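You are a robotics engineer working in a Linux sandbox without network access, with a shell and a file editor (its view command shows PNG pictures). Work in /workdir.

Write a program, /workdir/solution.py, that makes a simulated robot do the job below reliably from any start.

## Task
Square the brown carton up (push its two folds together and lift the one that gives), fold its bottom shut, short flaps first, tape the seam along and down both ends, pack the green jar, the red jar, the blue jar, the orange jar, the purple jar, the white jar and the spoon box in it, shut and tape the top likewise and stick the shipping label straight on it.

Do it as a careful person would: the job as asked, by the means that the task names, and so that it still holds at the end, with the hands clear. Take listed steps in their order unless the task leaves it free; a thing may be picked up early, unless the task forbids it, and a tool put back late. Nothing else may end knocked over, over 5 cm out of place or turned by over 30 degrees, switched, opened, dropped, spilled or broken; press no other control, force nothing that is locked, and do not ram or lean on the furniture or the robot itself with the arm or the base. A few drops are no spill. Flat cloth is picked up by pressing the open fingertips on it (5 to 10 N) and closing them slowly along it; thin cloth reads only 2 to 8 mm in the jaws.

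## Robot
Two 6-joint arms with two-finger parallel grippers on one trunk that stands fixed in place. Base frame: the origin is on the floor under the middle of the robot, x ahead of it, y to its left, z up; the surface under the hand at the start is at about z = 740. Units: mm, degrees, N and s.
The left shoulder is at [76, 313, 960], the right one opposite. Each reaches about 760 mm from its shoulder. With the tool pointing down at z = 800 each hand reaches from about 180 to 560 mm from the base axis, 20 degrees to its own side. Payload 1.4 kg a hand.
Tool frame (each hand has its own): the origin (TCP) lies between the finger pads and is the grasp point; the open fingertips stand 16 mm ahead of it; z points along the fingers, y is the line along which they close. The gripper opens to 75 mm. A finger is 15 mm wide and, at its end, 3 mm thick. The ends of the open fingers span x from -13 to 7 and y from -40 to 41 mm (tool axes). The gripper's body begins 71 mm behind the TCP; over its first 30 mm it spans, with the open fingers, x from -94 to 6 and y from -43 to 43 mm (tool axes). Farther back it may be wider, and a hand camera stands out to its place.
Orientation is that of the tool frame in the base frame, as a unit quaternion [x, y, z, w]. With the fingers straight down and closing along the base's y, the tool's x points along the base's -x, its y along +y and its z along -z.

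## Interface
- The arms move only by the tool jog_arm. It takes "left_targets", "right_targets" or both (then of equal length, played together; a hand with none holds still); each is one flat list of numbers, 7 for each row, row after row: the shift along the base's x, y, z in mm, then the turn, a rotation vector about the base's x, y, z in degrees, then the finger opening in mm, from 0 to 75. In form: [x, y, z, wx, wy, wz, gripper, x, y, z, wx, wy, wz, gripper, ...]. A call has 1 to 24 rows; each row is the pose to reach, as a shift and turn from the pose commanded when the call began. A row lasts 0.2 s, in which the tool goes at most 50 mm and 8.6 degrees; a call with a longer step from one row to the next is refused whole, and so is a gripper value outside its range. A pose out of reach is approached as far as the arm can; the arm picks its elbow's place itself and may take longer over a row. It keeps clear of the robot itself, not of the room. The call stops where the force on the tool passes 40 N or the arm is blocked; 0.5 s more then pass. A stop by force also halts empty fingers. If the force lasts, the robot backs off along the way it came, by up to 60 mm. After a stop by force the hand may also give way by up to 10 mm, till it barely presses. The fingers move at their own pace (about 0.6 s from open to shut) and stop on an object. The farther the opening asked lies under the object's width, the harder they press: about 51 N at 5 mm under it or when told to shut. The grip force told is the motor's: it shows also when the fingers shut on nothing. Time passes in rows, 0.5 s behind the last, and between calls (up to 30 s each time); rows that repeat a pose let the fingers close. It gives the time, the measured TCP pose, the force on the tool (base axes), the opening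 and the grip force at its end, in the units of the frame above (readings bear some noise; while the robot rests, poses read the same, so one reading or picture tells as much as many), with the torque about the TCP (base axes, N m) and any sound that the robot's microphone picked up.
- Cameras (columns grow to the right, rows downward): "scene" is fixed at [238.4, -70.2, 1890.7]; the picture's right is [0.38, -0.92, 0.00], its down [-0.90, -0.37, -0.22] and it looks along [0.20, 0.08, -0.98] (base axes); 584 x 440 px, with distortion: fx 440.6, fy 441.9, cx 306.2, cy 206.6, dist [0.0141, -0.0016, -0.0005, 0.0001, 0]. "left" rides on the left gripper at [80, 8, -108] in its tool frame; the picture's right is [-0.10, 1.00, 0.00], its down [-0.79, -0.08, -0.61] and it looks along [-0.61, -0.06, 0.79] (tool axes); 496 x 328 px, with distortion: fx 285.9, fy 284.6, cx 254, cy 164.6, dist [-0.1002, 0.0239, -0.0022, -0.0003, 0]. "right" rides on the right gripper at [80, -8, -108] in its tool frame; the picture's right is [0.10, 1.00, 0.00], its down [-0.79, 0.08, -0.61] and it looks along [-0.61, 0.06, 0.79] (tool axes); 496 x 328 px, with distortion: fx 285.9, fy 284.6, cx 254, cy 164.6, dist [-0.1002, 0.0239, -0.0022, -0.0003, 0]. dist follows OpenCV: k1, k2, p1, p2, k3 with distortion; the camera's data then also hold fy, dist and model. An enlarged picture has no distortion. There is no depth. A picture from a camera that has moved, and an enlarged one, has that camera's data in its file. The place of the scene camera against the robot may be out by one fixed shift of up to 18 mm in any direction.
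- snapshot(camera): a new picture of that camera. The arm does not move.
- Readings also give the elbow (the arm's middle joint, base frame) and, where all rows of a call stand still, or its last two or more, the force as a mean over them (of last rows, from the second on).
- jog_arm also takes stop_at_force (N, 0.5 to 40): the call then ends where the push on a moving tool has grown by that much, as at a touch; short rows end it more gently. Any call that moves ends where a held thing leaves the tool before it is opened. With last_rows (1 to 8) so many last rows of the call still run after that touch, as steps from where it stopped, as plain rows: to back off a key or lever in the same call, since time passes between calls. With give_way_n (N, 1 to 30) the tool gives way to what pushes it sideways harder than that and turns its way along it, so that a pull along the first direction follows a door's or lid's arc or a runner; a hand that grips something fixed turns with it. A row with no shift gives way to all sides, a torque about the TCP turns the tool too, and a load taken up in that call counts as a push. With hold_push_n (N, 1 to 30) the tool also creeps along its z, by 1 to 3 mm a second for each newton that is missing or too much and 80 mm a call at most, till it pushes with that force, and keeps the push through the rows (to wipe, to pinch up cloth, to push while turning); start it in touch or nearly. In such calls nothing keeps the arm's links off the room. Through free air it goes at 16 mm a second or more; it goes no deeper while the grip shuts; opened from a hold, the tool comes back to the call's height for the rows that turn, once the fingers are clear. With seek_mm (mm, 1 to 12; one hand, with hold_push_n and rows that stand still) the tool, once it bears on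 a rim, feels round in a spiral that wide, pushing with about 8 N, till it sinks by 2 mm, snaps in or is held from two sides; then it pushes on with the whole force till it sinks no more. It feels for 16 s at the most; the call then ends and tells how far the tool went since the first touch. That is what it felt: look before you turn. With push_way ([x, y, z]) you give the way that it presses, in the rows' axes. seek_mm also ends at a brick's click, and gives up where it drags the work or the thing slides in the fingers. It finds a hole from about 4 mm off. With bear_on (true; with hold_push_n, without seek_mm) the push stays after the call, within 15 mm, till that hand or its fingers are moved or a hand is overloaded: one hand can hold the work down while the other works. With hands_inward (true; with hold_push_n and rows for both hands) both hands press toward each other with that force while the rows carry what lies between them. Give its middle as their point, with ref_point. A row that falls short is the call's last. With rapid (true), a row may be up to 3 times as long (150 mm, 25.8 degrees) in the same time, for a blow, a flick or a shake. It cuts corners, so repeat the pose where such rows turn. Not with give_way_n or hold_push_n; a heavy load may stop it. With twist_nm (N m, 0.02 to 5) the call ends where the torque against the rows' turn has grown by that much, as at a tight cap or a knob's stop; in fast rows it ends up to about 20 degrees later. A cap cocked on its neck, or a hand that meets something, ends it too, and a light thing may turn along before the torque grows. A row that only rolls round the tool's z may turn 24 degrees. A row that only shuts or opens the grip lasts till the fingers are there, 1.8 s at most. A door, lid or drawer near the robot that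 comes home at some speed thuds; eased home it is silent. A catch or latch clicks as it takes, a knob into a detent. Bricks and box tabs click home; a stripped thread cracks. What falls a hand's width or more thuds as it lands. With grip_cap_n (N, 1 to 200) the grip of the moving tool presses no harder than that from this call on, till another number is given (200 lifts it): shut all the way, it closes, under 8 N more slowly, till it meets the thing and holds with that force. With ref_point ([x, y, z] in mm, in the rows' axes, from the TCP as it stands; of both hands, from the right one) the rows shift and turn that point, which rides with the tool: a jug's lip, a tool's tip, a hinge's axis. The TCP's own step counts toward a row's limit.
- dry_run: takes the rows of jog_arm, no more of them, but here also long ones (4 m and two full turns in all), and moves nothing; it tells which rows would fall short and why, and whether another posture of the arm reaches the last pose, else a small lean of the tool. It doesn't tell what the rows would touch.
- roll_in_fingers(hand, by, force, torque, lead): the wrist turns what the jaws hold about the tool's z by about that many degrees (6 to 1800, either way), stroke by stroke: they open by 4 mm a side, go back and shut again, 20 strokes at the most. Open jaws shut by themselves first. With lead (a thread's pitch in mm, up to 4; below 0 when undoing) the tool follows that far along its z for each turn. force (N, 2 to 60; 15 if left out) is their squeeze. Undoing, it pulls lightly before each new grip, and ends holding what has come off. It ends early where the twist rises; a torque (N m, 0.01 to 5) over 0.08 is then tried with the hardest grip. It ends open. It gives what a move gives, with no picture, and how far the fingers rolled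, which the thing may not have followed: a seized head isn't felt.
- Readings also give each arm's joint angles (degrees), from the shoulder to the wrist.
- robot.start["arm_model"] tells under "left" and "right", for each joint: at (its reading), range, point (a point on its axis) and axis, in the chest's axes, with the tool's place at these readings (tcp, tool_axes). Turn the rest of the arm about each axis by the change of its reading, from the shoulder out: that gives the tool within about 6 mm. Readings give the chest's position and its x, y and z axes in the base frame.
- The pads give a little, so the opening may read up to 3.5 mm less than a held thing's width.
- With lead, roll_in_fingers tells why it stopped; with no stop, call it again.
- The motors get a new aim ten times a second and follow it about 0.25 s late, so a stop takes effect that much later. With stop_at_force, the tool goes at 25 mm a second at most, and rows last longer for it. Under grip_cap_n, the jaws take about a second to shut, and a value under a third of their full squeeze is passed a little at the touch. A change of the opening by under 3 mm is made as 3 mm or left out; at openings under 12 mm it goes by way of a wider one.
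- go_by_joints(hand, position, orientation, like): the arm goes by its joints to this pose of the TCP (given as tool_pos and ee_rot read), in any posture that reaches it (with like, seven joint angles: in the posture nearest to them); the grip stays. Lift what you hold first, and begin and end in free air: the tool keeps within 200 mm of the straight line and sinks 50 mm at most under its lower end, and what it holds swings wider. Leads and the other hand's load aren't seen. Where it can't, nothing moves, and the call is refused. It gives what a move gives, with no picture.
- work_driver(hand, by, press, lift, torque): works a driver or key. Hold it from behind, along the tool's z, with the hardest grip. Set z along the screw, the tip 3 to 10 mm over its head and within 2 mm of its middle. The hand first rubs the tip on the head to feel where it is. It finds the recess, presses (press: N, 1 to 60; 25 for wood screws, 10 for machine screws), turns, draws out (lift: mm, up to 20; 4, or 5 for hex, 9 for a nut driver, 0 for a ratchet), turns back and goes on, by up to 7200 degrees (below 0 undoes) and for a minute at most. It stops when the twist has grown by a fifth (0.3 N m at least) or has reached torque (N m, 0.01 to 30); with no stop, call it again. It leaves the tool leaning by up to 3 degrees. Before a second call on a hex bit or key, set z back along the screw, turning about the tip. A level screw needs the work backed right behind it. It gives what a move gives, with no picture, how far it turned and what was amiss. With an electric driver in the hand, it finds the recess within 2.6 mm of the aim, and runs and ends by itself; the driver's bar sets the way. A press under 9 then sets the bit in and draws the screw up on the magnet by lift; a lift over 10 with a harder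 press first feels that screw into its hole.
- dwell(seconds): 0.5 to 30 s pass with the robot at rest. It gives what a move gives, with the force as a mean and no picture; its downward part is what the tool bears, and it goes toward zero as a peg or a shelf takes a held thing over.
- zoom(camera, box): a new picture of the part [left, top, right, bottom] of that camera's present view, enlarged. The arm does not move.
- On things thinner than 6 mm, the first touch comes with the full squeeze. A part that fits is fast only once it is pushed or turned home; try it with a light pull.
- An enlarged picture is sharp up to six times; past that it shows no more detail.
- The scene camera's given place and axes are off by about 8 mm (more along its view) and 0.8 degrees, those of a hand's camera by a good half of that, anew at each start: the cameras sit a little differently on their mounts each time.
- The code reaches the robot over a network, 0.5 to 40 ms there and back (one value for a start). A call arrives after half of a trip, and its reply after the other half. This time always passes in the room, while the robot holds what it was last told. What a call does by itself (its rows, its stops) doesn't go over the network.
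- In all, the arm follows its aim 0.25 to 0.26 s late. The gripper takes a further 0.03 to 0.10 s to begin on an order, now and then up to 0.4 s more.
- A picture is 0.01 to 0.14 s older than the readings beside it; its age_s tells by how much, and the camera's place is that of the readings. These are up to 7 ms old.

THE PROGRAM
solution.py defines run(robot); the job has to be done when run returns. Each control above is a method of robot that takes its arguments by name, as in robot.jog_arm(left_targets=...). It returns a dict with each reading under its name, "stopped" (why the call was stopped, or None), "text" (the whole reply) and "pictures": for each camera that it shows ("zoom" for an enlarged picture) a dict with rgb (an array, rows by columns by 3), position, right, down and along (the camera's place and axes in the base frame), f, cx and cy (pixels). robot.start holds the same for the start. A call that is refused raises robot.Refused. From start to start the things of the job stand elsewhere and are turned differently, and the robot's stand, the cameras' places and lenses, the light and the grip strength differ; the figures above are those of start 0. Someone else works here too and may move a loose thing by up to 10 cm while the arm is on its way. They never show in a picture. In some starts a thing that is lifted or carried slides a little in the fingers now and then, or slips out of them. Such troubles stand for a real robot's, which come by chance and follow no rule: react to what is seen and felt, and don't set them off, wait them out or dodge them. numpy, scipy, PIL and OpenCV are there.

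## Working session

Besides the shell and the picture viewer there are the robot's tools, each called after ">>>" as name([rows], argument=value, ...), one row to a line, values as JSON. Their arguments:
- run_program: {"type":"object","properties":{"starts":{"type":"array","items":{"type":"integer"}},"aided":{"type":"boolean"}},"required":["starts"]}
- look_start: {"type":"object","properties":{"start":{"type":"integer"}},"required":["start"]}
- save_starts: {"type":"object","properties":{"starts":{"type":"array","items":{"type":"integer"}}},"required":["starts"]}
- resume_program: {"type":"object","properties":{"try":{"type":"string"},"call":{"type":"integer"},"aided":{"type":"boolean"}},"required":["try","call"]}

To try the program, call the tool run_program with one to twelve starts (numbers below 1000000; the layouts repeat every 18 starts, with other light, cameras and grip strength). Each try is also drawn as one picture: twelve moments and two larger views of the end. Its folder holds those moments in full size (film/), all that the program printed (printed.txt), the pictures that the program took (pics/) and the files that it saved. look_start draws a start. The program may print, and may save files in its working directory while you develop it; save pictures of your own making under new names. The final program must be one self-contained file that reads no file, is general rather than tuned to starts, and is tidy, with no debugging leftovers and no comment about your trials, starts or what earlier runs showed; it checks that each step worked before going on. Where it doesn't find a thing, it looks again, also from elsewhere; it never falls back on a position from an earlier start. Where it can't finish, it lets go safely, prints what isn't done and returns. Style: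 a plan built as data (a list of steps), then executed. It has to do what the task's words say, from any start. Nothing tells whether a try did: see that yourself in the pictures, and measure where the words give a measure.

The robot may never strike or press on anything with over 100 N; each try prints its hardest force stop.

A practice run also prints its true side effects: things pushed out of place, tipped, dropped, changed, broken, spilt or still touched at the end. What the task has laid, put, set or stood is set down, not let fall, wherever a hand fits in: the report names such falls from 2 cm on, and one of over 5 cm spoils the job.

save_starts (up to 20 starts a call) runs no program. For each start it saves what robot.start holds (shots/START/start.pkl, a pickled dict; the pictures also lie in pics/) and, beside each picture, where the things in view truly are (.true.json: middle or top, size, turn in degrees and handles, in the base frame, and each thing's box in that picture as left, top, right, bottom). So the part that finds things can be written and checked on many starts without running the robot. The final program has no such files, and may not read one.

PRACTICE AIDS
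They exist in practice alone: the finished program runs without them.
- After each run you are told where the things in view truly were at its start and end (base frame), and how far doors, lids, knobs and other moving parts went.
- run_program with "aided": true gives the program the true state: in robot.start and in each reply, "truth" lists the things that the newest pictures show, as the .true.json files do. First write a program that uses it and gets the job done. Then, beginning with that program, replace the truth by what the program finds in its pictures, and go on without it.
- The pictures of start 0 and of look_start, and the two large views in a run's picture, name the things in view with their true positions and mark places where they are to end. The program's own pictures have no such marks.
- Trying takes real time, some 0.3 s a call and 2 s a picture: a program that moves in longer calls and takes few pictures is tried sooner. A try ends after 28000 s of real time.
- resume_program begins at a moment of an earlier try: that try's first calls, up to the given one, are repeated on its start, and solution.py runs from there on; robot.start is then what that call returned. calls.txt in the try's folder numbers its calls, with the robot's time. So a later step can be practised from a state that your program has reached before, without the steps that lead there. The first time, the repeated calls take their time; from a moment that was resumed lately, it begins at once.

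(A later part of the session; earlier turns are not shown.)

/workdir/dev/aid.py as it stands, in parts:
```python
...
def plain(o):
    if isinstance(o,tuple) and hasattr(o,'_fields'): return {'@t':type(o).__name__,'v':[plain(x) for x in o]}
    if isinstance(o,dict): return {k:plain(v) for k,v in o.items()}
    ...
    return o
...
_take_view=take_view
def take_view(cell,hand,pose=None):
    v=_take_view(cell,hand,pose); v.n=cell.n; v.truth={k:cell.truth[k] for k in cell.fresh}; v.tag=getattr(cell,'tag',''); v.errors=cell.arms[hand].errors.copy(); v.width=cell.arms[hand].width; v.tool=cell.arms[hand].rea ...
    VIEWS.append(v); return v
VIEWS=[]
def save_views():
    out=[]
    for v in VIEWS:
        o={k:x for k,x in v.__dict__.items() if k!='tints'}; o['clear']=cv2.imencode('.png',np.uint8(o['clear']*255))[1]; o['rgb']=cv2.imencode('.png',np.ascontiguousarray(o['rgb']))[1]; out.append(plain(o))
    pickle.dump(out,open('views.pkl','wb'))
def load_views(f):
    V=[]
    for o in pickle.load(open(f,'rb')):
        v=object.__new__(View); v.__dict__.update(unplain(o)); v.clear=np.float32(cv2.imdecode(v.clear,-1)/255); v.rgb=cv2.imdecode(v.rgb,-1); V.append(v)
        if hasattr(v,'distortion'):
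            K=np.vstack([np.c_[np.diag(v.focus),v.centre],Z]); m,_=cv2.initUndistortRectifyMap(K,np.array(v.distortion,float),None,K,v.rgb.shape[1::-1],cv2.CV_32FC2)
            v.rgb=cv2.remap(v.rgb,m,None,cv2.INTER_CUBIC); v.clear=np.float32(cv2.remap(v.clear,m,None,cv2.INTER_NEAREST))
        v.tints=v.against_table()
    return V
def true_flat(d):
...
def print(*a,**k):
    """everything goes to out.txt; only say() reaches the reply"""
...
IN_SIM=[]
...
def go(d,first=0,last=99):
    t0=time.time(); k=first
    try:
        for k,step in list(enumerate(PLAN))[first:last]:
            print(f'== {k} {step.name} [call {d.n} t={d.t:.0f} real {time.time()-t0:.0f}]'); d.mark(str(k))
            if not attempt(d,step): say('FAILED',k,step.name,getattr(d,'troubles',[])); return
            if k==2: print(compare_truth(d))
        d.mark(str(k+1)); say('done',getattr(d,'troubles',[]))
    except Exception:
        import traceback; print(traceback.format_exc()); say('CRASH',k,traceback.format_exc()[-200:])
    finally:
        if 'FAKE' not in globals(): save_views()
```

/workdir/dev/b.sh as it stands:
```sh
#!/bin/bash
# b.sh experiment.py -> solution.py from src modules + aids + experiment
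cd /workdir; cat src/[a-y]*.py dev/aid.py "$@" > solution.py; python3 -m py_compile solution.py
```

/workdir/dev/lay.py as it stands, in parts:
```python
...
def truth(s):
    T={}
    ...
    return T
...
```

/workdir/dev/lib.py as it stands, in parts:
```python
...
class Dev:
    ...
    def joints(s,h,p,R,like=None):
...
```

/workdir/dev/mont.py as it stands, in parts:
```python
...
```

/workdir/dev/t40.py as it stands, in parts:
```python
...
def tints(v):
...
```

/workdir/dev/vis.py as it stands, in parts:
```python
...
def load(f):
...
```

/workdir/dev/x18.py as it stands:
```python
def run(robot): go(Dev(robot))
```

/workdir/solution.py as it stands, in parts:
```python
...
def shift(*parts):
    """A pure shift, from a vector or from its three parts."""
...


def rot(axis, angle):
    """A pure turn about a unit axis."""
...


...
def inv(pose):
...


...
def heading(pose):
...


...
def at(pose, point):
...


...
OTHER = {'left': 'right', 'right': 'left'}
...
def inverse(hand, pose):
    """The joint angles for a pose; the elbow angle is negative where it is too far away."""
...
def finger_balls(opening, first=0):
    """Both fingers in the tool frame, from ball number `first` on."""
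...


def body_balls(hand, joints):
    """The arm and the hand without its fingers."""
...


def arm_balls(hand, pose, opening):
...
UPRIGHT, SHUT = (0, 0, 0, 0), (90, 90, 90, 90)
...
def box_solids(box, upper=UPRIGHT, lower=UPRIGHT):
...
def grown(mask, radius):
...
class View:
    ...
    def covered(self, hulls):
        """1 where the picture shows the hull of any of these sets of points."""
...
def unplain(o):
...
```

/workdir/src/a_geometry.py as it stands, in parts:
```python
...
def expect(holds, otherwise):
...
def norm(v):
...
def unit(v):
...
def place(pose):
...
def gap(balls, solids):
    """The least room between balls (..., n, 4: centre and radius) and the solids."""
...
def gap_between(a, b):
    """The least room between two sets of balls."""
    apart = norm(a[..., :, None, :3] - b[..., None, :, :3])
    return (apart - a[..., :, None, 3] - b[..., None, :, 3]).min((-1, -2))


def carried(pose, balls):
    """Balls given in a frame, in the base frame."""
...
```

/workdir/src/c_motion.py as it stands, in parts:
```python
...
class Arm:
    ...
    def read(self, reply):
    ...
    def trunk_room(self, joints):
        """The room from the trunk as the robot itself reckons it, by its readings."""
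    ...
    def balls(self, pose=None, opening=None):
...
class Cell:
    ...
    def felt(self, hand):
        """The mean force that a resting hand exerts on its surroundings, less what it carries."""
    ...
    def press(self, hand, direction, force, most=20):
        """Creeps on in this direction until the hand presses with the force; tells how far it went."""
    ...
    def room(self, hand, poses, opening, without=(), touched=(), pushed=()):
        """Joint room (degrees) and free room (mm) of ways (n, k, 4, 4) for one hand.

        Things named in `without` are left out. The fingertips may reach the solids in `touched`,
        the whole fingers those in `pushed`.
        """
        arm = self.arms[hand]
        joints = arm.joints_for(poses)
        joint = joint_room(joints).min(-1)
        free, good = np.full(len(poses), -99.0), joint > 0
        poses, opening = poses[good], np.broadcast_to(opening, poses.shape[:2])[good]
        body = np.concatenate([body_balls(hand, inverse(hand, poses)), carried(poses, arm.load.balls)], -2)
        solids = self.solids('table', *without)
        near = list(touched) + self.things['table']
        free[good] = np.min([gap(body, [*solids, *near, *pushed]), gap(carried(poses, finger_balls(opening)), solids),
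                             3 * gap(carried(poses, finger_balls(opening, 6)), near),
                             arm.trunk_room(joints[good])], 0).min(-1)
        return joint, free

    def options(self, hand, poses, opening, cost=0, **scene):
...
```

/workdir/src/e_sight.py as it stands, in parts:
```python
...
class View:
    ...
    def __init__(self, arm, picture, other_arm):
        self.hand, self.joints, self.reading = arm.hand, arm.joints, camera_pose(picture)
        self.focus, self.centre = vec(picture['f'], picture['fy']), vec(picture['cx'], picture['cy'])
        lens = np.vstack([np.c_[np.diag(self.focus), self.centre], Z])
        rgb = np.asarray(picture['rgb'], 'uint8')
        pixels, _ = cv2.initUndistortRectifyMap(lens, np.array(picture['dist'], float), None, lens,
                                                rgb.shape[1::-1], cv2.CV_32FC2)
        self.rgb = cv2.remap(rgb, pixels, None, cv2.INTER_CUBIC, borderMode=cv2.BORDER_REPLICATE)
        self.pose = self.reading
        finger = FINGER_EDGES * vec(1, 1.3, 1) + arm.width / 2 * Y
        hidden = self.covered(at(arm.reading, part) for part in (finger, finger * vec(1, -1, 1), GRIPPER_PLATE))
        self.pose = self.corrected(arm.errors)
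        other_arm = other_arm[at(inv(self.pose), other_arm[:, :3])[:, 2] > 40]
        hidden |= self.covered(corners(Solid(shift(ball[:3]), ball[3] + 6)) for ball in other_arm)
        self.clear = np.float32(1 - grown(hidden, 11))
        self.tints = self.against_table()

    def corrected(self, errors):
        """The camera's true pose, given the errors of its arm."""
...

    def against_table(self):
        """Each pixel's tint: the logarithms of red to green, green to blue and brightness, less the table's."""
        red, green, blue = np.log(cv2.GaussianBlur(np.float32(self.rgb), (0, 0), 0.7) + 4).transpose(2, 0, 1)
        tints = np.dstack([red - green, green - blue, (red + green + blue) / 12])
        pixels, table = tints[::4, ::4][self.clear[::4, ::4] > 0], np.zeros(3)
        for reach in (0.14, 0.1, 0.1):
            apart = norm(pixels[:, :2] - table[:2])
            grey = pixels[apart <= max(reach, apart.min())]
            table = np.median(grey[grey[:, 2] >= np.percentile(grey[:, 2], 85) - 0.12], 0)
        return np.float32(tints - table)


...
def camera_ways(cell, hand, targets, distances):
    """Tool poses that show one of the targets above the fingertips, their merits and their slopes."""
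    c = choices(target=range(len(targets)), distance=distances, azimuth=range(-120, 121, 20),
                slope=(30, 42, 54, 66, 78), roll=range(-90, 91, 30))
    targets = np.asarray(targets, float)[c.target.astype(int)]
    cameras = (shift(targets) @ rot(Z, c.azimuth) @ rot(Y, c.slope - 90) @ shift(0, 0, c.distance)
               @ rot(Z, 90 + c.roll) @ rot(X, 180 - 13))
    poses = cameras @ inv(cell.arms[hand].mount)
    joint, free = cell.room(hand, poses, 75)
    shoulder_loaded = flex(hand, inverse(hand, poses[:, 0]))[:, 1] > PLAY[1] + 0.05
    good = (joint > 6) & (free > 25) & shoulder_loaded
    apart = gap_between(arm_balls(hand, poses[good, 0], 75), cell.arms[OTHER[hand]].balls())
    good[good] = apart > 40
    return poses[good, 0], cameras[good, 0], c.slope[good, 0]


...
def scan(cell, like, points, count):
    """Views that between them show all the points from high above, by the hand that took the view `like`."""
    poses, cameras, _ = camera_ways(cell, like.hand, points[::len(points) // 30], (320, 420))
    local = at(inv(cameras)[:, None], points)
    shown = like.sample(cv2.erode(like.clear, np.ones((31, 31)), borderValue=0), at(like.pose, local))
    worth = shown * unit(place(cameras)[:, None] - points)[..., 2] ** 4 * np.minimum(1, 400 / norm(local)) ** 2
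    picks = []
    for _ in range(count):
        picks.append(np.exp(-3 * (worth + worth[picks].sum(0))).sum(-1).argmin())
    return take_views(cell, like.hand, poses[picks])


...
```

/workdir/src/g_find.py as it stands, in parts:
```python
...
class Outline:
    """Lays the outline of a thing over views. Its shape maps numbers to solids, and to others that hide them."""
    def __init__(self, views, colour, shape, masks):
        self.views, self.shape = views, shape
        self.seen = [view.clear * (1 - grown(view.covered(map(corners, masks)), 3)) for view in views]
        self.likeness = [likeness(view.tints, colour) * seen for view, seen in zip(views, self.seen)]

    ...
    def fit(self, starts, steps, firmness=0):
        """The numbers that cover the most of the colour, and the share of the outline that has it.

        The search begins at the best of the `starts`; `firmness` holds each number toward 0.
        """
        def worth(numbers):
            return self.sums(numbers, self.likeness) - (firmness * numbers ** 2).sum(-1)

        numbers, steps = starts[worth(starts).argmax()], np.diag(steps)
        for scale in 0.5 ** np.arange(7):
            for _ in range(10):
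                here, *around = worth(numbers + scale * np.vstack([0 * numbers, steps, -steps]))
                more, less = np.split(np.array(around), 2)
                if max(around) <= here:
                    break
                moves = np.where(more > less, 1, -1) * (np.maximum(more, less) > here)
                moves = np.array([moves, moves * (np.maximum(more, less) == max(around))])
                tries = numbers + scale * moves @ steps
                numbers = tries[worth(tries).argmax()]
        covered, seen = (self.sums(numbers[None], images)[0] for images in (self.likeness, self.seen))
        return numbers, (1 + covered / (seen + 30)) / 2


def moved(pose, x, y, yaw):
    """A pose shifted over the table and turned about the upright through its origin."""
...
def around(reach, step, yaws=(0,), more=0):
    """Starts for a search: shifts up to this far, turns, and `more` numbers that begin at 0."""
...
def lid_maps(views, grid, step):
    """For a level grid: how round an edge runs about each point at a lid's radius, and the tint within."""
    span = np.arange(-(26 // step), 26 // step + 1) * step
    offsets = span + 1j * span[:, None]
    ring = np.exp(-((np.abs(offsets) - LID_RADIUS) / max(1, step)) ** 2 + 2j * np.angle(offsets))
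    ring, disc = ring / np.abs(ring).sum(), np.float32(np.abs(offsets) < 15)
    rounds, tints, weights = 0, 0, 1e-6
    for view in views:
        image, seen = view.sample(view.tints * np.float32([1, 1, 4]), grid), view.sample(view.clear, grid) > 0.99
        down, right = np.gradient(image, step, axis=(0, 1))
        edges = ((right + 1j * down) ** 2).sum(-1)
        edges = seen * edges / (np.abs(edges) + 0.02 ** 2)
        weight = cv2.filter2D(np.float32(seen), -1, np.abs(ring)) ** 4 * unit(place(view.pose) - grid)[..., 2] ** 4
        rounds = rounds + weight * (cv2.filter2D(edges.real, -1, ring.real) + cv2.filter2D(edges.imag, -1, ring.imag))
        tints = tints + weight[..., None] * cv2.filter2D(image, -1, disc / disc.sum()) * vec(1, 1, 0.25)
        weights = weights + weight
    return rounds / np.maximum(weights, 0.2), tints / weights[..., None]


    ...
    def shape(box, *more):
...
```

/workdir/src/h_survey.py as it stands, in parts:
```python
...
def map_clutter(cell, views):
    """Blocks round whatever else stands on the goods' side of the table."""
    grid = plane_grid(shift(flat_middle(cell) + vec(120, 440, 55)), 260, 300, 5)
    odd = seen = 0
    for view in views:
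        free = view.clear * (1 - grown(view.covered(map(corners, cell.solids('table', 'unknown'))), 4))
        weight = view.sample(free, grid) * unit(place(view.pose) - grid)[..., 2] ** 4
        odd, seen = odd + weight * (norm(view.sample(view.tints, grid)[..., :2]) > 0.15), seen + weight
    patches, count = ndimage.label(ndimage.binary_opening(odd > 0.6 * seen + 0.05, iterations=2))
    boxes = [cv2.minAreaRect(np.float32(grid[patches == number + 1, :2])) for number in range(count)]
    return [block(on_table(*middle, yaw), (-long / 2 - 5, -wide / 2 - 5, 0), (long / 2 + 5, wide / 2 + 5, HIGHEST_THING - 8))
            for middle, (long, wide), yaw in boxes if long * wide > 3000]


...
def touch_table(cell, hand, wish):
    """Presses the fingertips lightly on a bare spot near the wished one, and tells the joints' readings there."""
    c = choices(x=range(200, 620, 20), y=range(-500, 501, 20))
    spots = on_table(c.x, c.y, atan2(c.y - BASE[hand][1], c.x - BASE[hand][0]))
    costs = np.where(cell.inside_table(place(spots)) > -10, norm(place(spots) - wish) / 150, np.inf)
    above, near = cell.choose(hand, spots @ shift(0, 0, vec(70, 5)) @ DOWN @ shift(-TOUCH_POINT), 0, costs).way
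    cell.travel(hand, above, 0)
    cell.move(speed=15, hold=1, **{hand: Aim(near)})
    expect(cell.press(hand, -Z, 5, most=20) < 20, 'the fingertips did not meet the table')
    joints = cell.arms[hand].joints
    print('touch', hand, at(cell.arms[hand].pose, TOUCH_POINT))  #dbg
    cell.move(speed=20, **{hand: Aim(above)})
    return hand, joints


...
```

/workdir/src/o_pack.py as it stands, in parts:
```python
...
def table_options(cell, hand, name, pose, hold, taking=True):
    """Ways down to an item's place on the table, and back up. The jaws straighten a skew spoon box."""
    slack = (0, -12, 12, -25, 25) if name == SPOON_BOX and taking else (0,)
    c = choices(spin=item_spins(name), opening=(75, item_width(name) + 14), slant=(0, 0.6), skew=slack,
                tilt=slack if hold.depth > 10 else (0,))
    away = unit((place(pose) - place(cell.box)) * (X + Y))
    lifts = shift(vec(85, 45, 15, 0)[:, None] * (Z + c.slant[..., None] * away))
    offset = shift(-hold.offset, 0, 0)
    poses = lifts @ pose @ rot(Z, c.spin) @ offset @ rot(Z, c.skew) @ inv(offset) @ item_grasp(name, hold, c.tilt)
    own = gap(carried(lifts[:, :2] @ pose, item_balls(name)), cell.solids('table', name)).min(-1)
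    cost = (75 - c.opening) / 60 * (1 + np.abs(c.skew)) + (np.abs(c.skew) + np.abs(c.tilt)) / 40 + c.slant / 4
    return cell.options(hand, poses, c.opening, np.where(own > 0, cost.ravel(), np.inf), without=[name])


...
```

```bash
cd /workdir; python3 dev/mont.py 2 1.1 runs/059_start17/pics/{000,417}_scene.png; python3 - <<'E'
import pickle
for s in (17,14,16,1):
    T=pickle.load(open('/workdir/dev/layouts.pkl','rb'))[s]; print(s,T['label feeder'],T['red tape gun'])
E
```

```text
17 {'name': 'label feeder', 'centre': [466.0, -423.0, 777.0], 'size': [120.0, 118.0, 75.0], 'yaw': -87.0, 'tilt': 0, 'foot_top_z': [740.0, 815.0]} {'name': 'red tape gun', 'centre': [411.0, -275.0, 769.0], 'size': [307.0, 125.0, 58.0], 'yaw': 2.0, 'tilt': 0, 'foot_top_z': [740.0, 798.0], 'handles': [[318.0, -296.0, 769.0]]}
14 {'name': 'label feeder', 'centre': [575.0, -432.0, 777.0], 'size': [120.0, 118.0, 75.0], 'yaw': -85.0, 'tilt': 0, 'foot_top_z': [740.0, 815.0]} {'name': 'red tape gun', 'centre': [556.0, -266.0, 769.0], 'size': [307.0, 125.0, 58.0], 'yaw': -2.0, 'tilt': 0, 'foot_top_z': [740.0, 798.0], 'handles': [[462.0, -281.0, 769.0]]}
16 {'name': 'label feeder', 'centre': [569.0, -475.0, 777.0], 'size': [120.0, 118.0, 75.0], 'yaw': -85.0, 'tilt': 0, 'foot_top_z': [740.0, 815.0]} {'name': 'red tape gun', 'centre': [552.0, -326.0, 769.0], 'size': [307.0, 125.0, 58.0], 'yaw': -2.0, 'tilt': 0, 'foot_top_z': [740.0, 798.0], 'handles': [[458.0, -340.0, 769.0]]}
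1 {'name': 'label feeder', 'centre': [615.0, -425.0, 777.0], 'size': [120.0, 118.0, 75.0], 'yaw': -101.0, 'tilt': 0, 'foot_top_z': [740.0, 815.0]} {'name': 'red tape gun', 'centre': [471.0, -273.0, 769.0], 'size': [307.0, 125.0, 58.0], 'yaw': 5.0, 'tilt': 0, 'foot_top_z': [740.0, 798.0], 'handles': [[379.0, -298.0, 769.0]]}
```

View /workdir/pics/m.png

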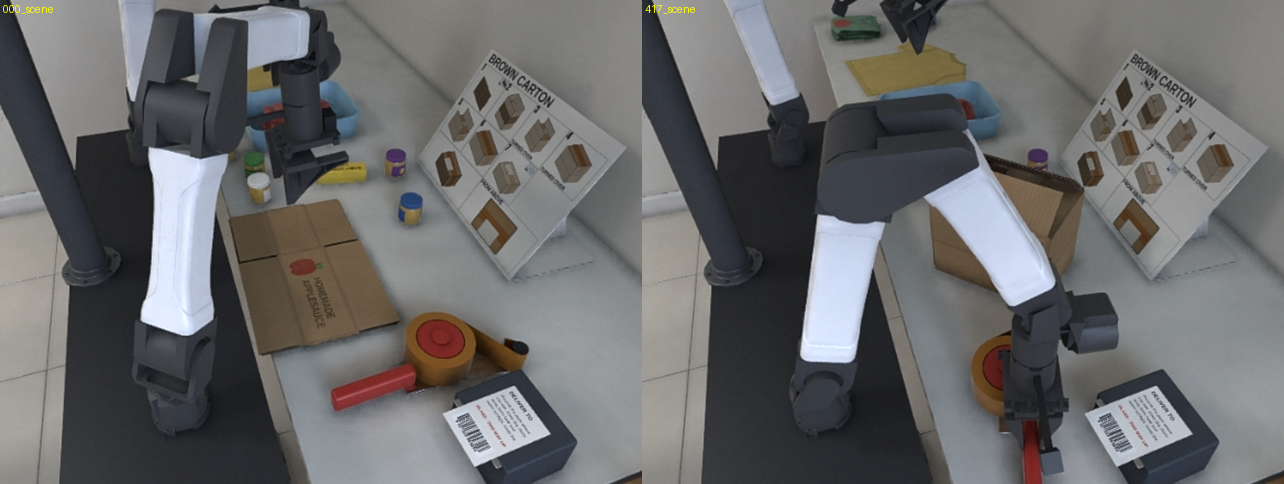

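```bash
cd /workdir; grep -A2 "pushed" runs/059_start14/out.txt | cut -c1-200; ls runs/059_start14/pics | grep scene.png | tr '\n' ' '; grep -A1 "squeezed\|over" runs/059_start1[467]/out.txt | cut -d/ -f3- | cut -c9-190 | grep -A1 "(10, 11)\|(1,)"; ls runs/059_start14/film
```

```text
[306] pushed |L p[413 108 851] e[-1 7 -2] F[ 0.1  2.2 -2.2] w62 |R p[409 -147 851] e[1 -6 -2] F[-1.8 -3.6  2.1] w62
     lw=87 rw=87 lbf=158 rbf=160 rtf=2 [343 -16 857] y-90 t88
   box [422 -18 860] [90] err [3 5 -4] yaw 0.1 [92 -5 93 4]     lw=87 rw=87 lbf=88 rbf=89 [342 -17 857] y-90 t88
--
[321] pushed |L p[432 -11 908] e[-3 8 -7] F[-0.2 -1.2 -7.7] w0 |R p[404 -20 907] e[-4 -2 -6] F[ 0.3  0.3 -8. ] w0
     lw=87? rw=88 bbf=90 lbf=90 rbf=90 fbf=90 [340 63 857] y-89 t88
   box [416 61 860] [93] err [8 1 -4] yaw 1.8 [88 48 88 53]     lw=87 rw=87 bbf=48 lbf=90 rbf=90? fbf=48 [340 63 857] y-89 t88
000_scene.png 319_scene.png 321_scene.png 323_scene.png 348_scene.png 364_scene.png 389_scene.png 391_scene.png 393_scene.png 441_scene.png 469_scene.png 498_scene.png 503_scene.png [241] squeezed(1,) |L p[516 159 746] e[-2 -8 3] F[ -2.1 -16.    1.3] w0 |R p[484 -194 751] e[1 9 1] F[ 1.6 16.7  0.4] w36
     lw=2 rw=2 [518 53 742] y-90 t0
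--
[246] squeezed(1,) |L p[515 159 746] e[-2 -8 2] F[ -1.6 -16.5   1.1] w0 |R p[482 -194 749] e[-1 9 1] F[ 1.2 15.8  2. ] w36
     lw=2 rw=2 [518 53 742] y-90 t0
--
[250] squeezed(10, 11) |L p[520 38 748] e[2 2 -1] F[-0.5 -4.5  1.1] w0 |R p[490 -154 893] e[6 12 7] F[ 0.  -0.3 -5.2] w34
     lw=102 rw=102 [518 53 742] y-90 t0
--
[232] squeezed(1,) |L p[571 108 746] e[-5 -10 2] F[ -4.8 -14.9   2.6] w0 |R p[490 -235 753] e[3 9 4] F[ 4.9 17.6 -3.2] w35
     lw=2 rw=2 [501 17 742] y-93 t0
--
[237] squeezed(1,) |L p[571 109 746] e[-5 -10 3] F[ -4.5 -15.5   1.9] w0 |R p[488 -234 750] e[2 10 2] F[ 4.  16.2  1.5] w35
     lw=2 rw=2 [501 17 742] y-93 t0
--
[241] squeezed(10, 11) |L p[568 -9 753] e[-1 -1 4] F[-0.3 -4.5  0.1] w0 |R p[492 -201 888] e[4 4 2] F[ 0.3  1.  -1.9] w34
     lw=101 rw=101 ltf=3 [501 17 742] y-93 t0
--
[246] squeezed(1,) |L p[324 181 746] e[2 -6 3] F[ -1.4 -18.2  -2.6] w0 |R p[302 -175 751] e[2 6 2] F[ 0.7 17.6 -1. ] w35
     lw=2 rw=2 [311 82 742] y-92 t0
--
[250] squeezed(10, 11) |L p[315 58 748] e[0 -0 -0] F[-0.  -3.1  1.4] w0 |R p[302 -133 891] e[-0 10 5] F[ 0.   1.  -6.8] w34
     lw=102 rw=102 [303 -46 744] y-93 t1
00_0s.png
01_36s.png
02_93s.png
03_133s.png
04_205s.png
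05_284s.png
06_452s.png
07_548s.png
08_611s.png
09_679s.png
10_796s.png
11_864s.png
```

```bash
cd /workdir; cp -r src /tmp/src_0900; python3 - <<'E'
import re
def sub(f,a,b,n=1):
    s=open(f).read(); assert s.count(a)>=1,(f,a); assert n==0 or s.count(a)==n,(f,a,s.count(a)); open(f,'w').write(s.replace(a,b))
sub('src/a_geometry.py','''    apart = norm(a[..., :, None, :3] - b[..., None, :, :3])
    return (apart - a[..., :, None, 3] - b[..., None, :, 3]).min((-1, -2))
''','''    squares = a[..., :3] @ np.swapaxes(-2 * b[..., :3], -1, -2)
    squares += (a[..., :3] ** 2).sum(-1)[..., None] + 0.01
    squares += (b[..., :3] ** 2).sum(-1)[..., None, :]
    return ((np.sqrt(squares) - b[..., None, :, 3]).min(-1) - a[..., 3]).min(-1)


def portions(numbers, size):
    """Splits a long job into parts, to spare memory."""
    return np.array_split(numbers, 1 + len(numbers) // size)
''')
sub('src/c_motion.py','''        free, good = np.full(len(poses), -99.0), joint > 0
        poses, opening = poses[good], np.broadcast_to(opening, poses.shape[:2])[good]
        body = np.concatenate([body_balls(hand, inverse(hand, poses)), carried(poses, arm.load.balls)], -2)
        solids = self.solids('table', *without)
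        near = list(touched) + self.things['table']
        free[good] = np.min([gap(body, [*solids, *near, *pushed]), gap(carried(poses, finger_balls(opening)), solids),
                             3 * gap(carried(poses, finger_balls(opening, 6)), near),
                             arm.trunk_room(joints[good])], 0).min(-1)
        return joint, free
''','''        free, opening = np.full(len(poses), -99.0), np.broadcast_to(opening, poses.shape[:2])
        solids, near = self.solids('table', *without), [*touched, *self.things['table']]
        for part in portions(np.flatnonzero(joint > 3), 400 // poses.shape[1]):
            tools = poses[part]
            body = np.concatenate([body_balls(hand, inverse(hand, tools)), carried(tools, arm.load.balls)], -2)
            free[part] = np.min([gap(body, [*solids, *near, *pushed]), arm.trunk_room(joints[part]),
                                 gap(carried(tools, finger_balls(opening[part])), solids),
                                 3 * gap(carried(tools, finger_balls(opening[part], 6)), near)], 0).min(-1)
        return joint, free
''')
sub('src/e_sight.py','''    apart = gap_between(arm_balls(hand, poses[good, 0], 75), cell.arms[OTHER[hand]].balls())
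    good[good] = apart > 40
''','''    for part in portions(np.flatnonzero(good), 100):
        good[part] = gap_between(arm_balls(hand, poses[part, 0], 75), cell.arms[OTHER[hand]].balls()) > 40
''')
sub('src/e_sight.py',"points[::len(points) // 30]","points[::len(points) // 20]")
sub('src/e_sight.py','''        self.tints = self.against_table()

''','''
''')
sub('src/e_sight.py','''    def against_table(self):''','''    def tints(self):''')
sub('src/g_find.py','view.tints, colour','view.tints(), colour')
sub('src/g_find.py','view.tints * np','view.tints() * np')
sub('src/h_survey.py','view.tints, grid','view.tints(), grid')
sub('src/o_pack.py','unit((place(pose) - place(cell.box)) * (X + Y))','unit((place(pose) - place(cell.things[\'carton\'][0].pose)) * (X + Y))')
sub('src/h_survey.py','''    expect(cell.press(hand, -Z, 5, most=20) < 20, 'the fingertips did not meet the table')
''','''    friction = max(0, -cell.felt(hand)[2])
    print('friction', round(friction, 1), end=' ')  #dbg
    expect(cell.press(hand, -Z, friction + 5, most=20) < 20, 'the fingertips did not meet the table')
''')
sub('dev/aid.py','''    VIEWS.append(v); return v
VIEWS=[]
def save_views():
    out=[]
    for v in VIEWS:
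        o={k:x for k,x in v.__dict__.items() if k!='tints'}; o['clear']=cv2.imencode('.png',np.uint8(o['clear']*255))[1]; o['rgb']=cv2.imencode('.png',np.ascontiguousarray(o['rgb']))[1]; out.append(plain(o))
    pickle.dump(out,open('views.pkl','wb'))
def load_views(f):
    V=[]
    for o in pickle.load(open(f,'rb')):
''','''    o=dict(v.__dict__); o['clear']=cv2.imencode('.png',np.uint8(o['clear']*255))[1]; o['rgb']=cv2.imencode('.png',np.ascontiguousarray(o['rgb']))[1]
    o['cell']={k:getattr(cell,k,None) for k in('things','box','upper','lower','sleeve','opened','items','gun','label','gauge','table','packed')}
    with open('views.pkl','ab') as f: pickle.dump([plain(o)],f)
    return v
def load_views(f):
    V=[]; f=open(f,'rb'); O=[]
    while f.peek(1): O+=pickle.load(f)
    for o in O:
''')
sub('dev/aid.py','''        v.tints=v.against_table()
''','')
sub('dev/aid.py','''        if 'FAKE' not in globals(): save_views()
''','''        import resource; print('memory',resource.getrusage(resource.RUSAGE_SELF).ru_maxrss//1024,'cpu',round(time.process_time()))
''')
sub('dev/aid.py',"v=_take_view(cell,hand,pose); v.n","v=_take_view(cell,hand,pose)\n    if not IN_SIM: return v\n    v.n")
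E
dev/b.sh dev/x18.py; cat > dev/t48.py <<'E'
import sys,glob,pickle,time; sys.path.insert(0,'/workdir')
from solution import *
import solution as S
for s in (14,16,17,1):
    V=load_views(f'/workdir/runs/059_start{s}/views.pkl'); print(s,[(v.n,v.hand[0]) for v in V if v.n>210])
V=load_views('/workdir/runs/059_start15/views.pkl')
print([(v.n,v.truth['white jar']['centre']) for v in V if 'white jar' in v.truth])
E
python3 dev/t48.py
```

```text
14 [(231, 'l'), (235, 'r'), (269, 'l'), (273, 'r'), (289, 'l'), (293, 'r'), (297, 'l'), (301, 'r'), (313, 'l'), (317, 'r'), (328, 'l'), (332, 'r'), (336, 'l'), (340, 'r'), (356, 'l'), (360, 'r'), (364, 'r'), (367, 'r'), (371, 'r'), (382, 'r'), (385, 'r'), (389, 'r'), (437, 'l'), (441, 'r'), (445, 'l'), (449, 'r')]
16 [(222, 'l'), (226, 'r'), (262, 'l'), (266, 'r'), (282, 'l'), (286, 'r'), (290, 'l'), (294, 'r'), (306, 'l'), (310, 'r'), (321, 'l'), (325, 'r'), (341, 'l'), (345, 'r'), (349, 'r'), (352, 'r'), (356, 'r'), (367, 'r'), (370, 'r'), (374, 'r'), (426, 'l'), (430, 'r'), (434, 'l'), (438, 'r'), (454, 'l'), (458, 'r'), (462, 'l'), (466, 'r'), (470, 'r'), (473, 'r'), (477, 'r'), (493, 'l'), (497, 'r'), (513, 'l'), (517, 'r'), (521, 'r'), (524, 'r'), (528, 'r')]
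17 [(236, 'l'), (240, 'r'), (261, 'l'), (265, 'r'), (281, 'l'), (285, 'r'), (302, 'l'), (306, 'r'), (318, 'l'), (322, 'r'), (333, 'l'), (337, 'r'), (353, 'l'), (357, 'r'), (361, 'r'), (364, 'r'), (368, 'r'), (383, 'l'), (387, 'r'), (391, 'r'), (394, 'r'), (398, 'r'), (409, 'r'), (412, 'r'), (417, 'r'), (465, 'l'), (469, 'r'), (473, 'l'), (477, 'r')]
1 [(219, 'l'), (223, 'r'), (265, 'l'), (269, 'r'), (285, 'l'), (289, 'r'), (301, 'l'), (305, 'r'), (316, 'l'), (320, 'r'), (336, 'l'), (340, 'r'), (344, 'l'), (348, 'r'), (352, 'r'), (355, 'r'), (359, 'r'), (370, 'r'), (373, 'r'), (377, 'r'), (393, 'l'), (397, 'r'), (413, 'l'), (417, 'r'), (421, 'l'), (425, 'r'), (429, 'r'), (432, 'r'), (436, 'r'), (452, 'l'), (456, 'r'), (472, 'l'), (476, 'r'), (480, 'l'), (484, 'r'), (488, 'r'), (491, 'r'), (495, 'r')]
[(5, [541.0, 129.0, 768.0]), (8, [541.0, 129.0, 768.0]), (12, [541.0, 129.0, 768.0]), (15, [541.0, 129.0, 768.0]), (19, [541.0, 129.0, 768.0]), (22, [541.0, 129.0, 768.0]), (25, [541.0, 129.0, 768.0]), (28, [541.0, 129.0, 768.0]), (32, [541.0, 129.0, 768.0]), (35, [541.0, 129.0, 768.0]), (38, [541.0, 129.0, 768.0]), (41, [541.0, 129.0, 768.0]), (44, [541.0, 129.0, 768.0]), (47, [541.0, 129.0, 768.0]), (51, [541.0, 129.0, 768.0]), (54, [541.0, 129.0, 768.0]), (57, [541.0, 129.0, 768.0]), (61, [541.0, 129.0, 768.0]), (64, [541.0, 129.0, 768.0]), (67, [541.0, 129.0, 768.0]), (70, [541.0, 129.0, 768.0]), (73, [541.0, 129.0, 768.0]), (77, [541.0, 129.0, 768.0]), (80, [541.0, 129.0, 768.0]), (83, [541.0, 129.0, 768.0]), (86, [541.0, 129.0, 768.0]), (89, [541.0, 129.0, 768.0]), (92, [541.0, 129.0, 768.0]), (95, [541.0, 129.0, 768.0]), (98, [541.0, 129.0, 768.0]), (102, [541.0, 129.0, 768.0]), (105, [541.0, 129.0, 768.0]), (109, [541.0, 129.0, 768.0]), (112, [541.0, 129.0, 768.0]), (116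, [541.0, 129.0, 768.0]), (119, [541.0, 129.0, 768.0]), (123, [541.0, 129.0, 768.0]), (126, [541.0, 129.0, 768.0]), (129, [541.0, 129.0, 768.0]), (132, [541.0, 129.0, 768.0]), (135, [541.0, 129.0, 768.0]), (138, [541.0, 129.0, 768.0]), (141, [541.0, 129.0, 768.0]), (144, [541.0, 129.0, 768.0]), (148, [541.0, 129.0, 768.0]), (234, [455.0, 143.0, 768.0]), (238, [455.0, 143.0, 768.0]), (242, [455.0, 143.0, 768.0])]
```

```bash
cd /workdir; python3 - <<'E'
def sub(f,a,b,n=1):
    s=open(f).read(); assert s.count(a)>=1,(f,a); assert n==0 or s.count(a)==n,(f,a,s.count(a)); open(f,'w').write(s.replace(a,b))
sub('src/g_find.py','''        covered, seen = (self.sums(numbers[None], images)[0] for images in (self.likeness, self.seen))
        return numbers, (1 + covered / (seen + 30)) / 2
''','''        return numbers, self.agreement(numbers)

    def agreement(self, numbers):
        """The share of the colour just inside the outline, or of other colours just outside it if that is less."""
        sums = np.zeros((2, 2))
        for view, likeness, seen in zip(self.views, self.likeness, self.seen):
            shown, hiding = (view.covered(map(corners, solids)) for solids in self.shape(*numbers))
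            for row, (side, sign) in enumerate(((shown & ~hiding, 1), (1 - (shown & ~hiding), -1))):
                band = grown(1 - side, 14) - grown(1 - side, 3)
                sums[row] += (sign * band * likeness).sum(), (band * seen).sum() + 30
        return (1 + sums[:, 0] / sums[:, 1]).min() / 2
''')
sub('src/g_find.py',"and the share of the outline that has it.","and how well the views agree with them.")
E
dev/b.sh dev/x18.py; cat > dev/t49.py <<'E'
import sys,glob,pickle,time; sys.path.insert(0,'/workdir')
from solution import *
import solution as S
def state(s,k):
    d=object.__new__(Dev); d.__dict__.update(unplain(pickle.load(open(f'/workdir/runs/059_start{s}/state_{k}.pkl','rb')))); return d
def truebox(d,T):
    t=T['brown carton']; G=inv(d.gauge); c=at(G,t['centre']); yaw=t['yaw']+heading(G)+180
    B=shift(c)@rot(Z,yaw)@shift(0,-76.75,0); return B
def draw(v,solids,colour='card'):
    im=v.rgb.copy(); m=v.covered(map(corners,solids)); cs,_=cv2.findContours(m,cv2.RETR_LIST,cv2.CHAIN_APPROX_NONE)
    L=likeness(v.tints(),colour); im[L<0]=(im[L<0]*.6+np.array([0,0,100])).astype('uint8'); cv2.drawContours(im,cs,-1,(0,255,0),1); return im
if __name__=='__main__':
  ims=[]
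  for s,n,up in((14,297,UPRIGHT),(14,313,(88,0,88,0)),(14,336,(88,51,88,51)),(16,290,UPRIGHT),(16,306,(88,0,88,0)),(16,321,(88,51,88,51)),(17,302,UPRIGHT),(17,333,(88,51,88,51)),(1,285,UPRIGHT),(16,434,SHUT)):
    V=[v for v in load_views(f'/workdir/runs/059_start{s}/views.pkl') if v.n in(n,n+4)]; d=state(s,5); T={**V[0].truth,**V[1].truth}; B=truebox(d,T); B[2,3]=860.5
    def shape(x,y,yaw,*more): return box_solids(moved(B,x,y,yaw),np.add(np.transpose(more),up).T,UPRIGHT),[]
    o=Outline(V,'card',shape,d.solids('table','board','clutter','carton')); t0=time.time()
    N,a=o.fit(around(110,22,(-24,-12,0,12,24),4),[12,12,6]+[8]*4,np.array([0,0,0]+[.15]*4)); print(s,n,N,round(a,2),round(time.time()-t0,1))
    if (s,n) in((14,297),(14,336),(16,290),(16,321)): ims.append(np.hstack([draw(v,shape(*N)[0]) for v in V]))
  cv2.imwrite('/workdir/pics/m.png',np.vstack(ims)[...,::-1])
E
python3 dev/t49.py
```

```text
Traceback (most recent call last):
  File "/workdir/dev/t49.py", line 18, in <module>
    N,a=o.fit(around(110,22,(-24,-12,0,12,24),4),[12,12,6]+[8]*4,np.array([0,0,0]+[.15]*4)); print(s,n,N,round(a,2),round(time.time()-t0,1))
        ~~~~~^^^^^^^^^^^^^^^^^^^^^^^^^^^^^^^^^^^^^^^^^^^^^^^^^^^^^^^^^^^^^^^^^^^^^^^^^^^^^^
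  File "/workdir/solution.py", line 1058, in fit
    return numbers, self.agreement(numbers)
                    ~~~~~~~~~~~~~~^^^^^^^^^
  File "/workdir/solution.py", line 1067, in agreement
    sums[row] += (sign * band * likeness).sum(), (band * seen).sum() + 30
                  ~~~~~^~~~~~
OverflowError: Python integer -1 out of bounds for uint8
```

View /workdir/pics/m.png

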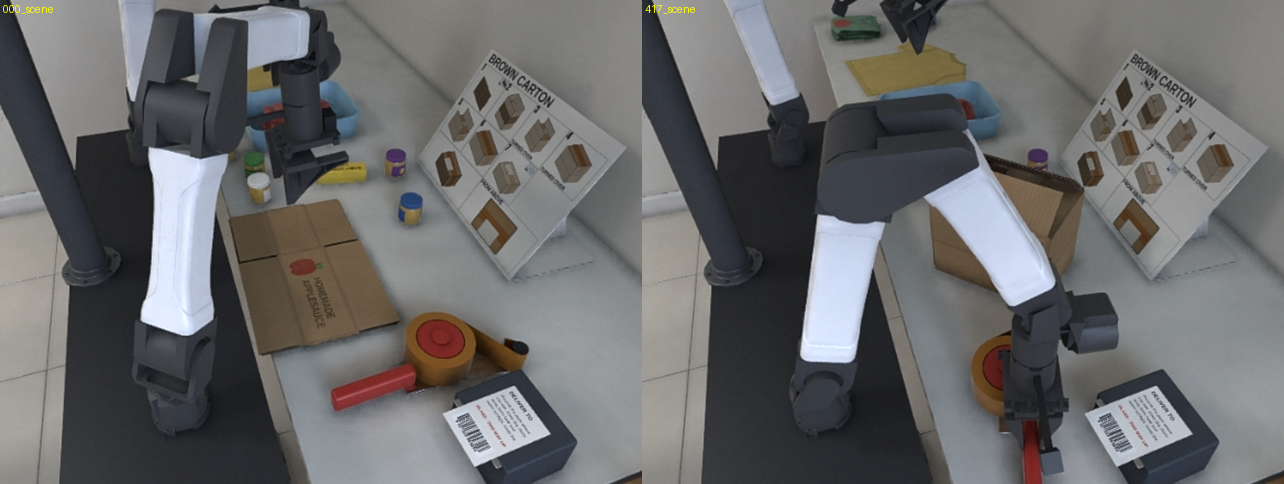

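```bash
cd /workdir; sed -i 's/sums\[row\] += (sign \* band \* likeness).sum()/sums[row] += sign * (band * likeness).sum()/' src/g_find.py; dev/b.sh dev/x18.py; python3 dev/t49.py
```

```text
14 297 [ 0.  -1.7  0.6  4.  -0.9 -0.8  2. ] 0.89 0.5
14 313 [ 0.4 -3.   0.   3.4 -1.4  4.   0.8] 0.85 0.4
14 336 [ 1.5 -4.5  1.2  0.  -5.   0.   1.8] 0.92 0.5
16 290 [  4.5  -9.    0.8 -15.    0.    3.8   0.9] 0.8 0.5
16 306 [ 1.5 -2.2 -0.2 -0.2  1.5  0.4  0.9] 0.9 0.5
16 321 [ 0.  -3.  -0.4  2.  -0.9 -3.  -6. ] 0.95 0.5
17 302 [ 3.2 -1.7 -0.4 -0.6  0.  -0.2  1.2] 0.71 0.5
17 333 [ 3.2 -1.7  0.   0.  -3.6 10.6 -2.1] 0.97 0.6
1 285 [-122.  -101.     7.9   42.2    5.2   23.    45.8] 0.8 0.5
16 434 [ -3.   41.   -9.    0.  -10.    0.   -3.9] 0.76 0.4
```

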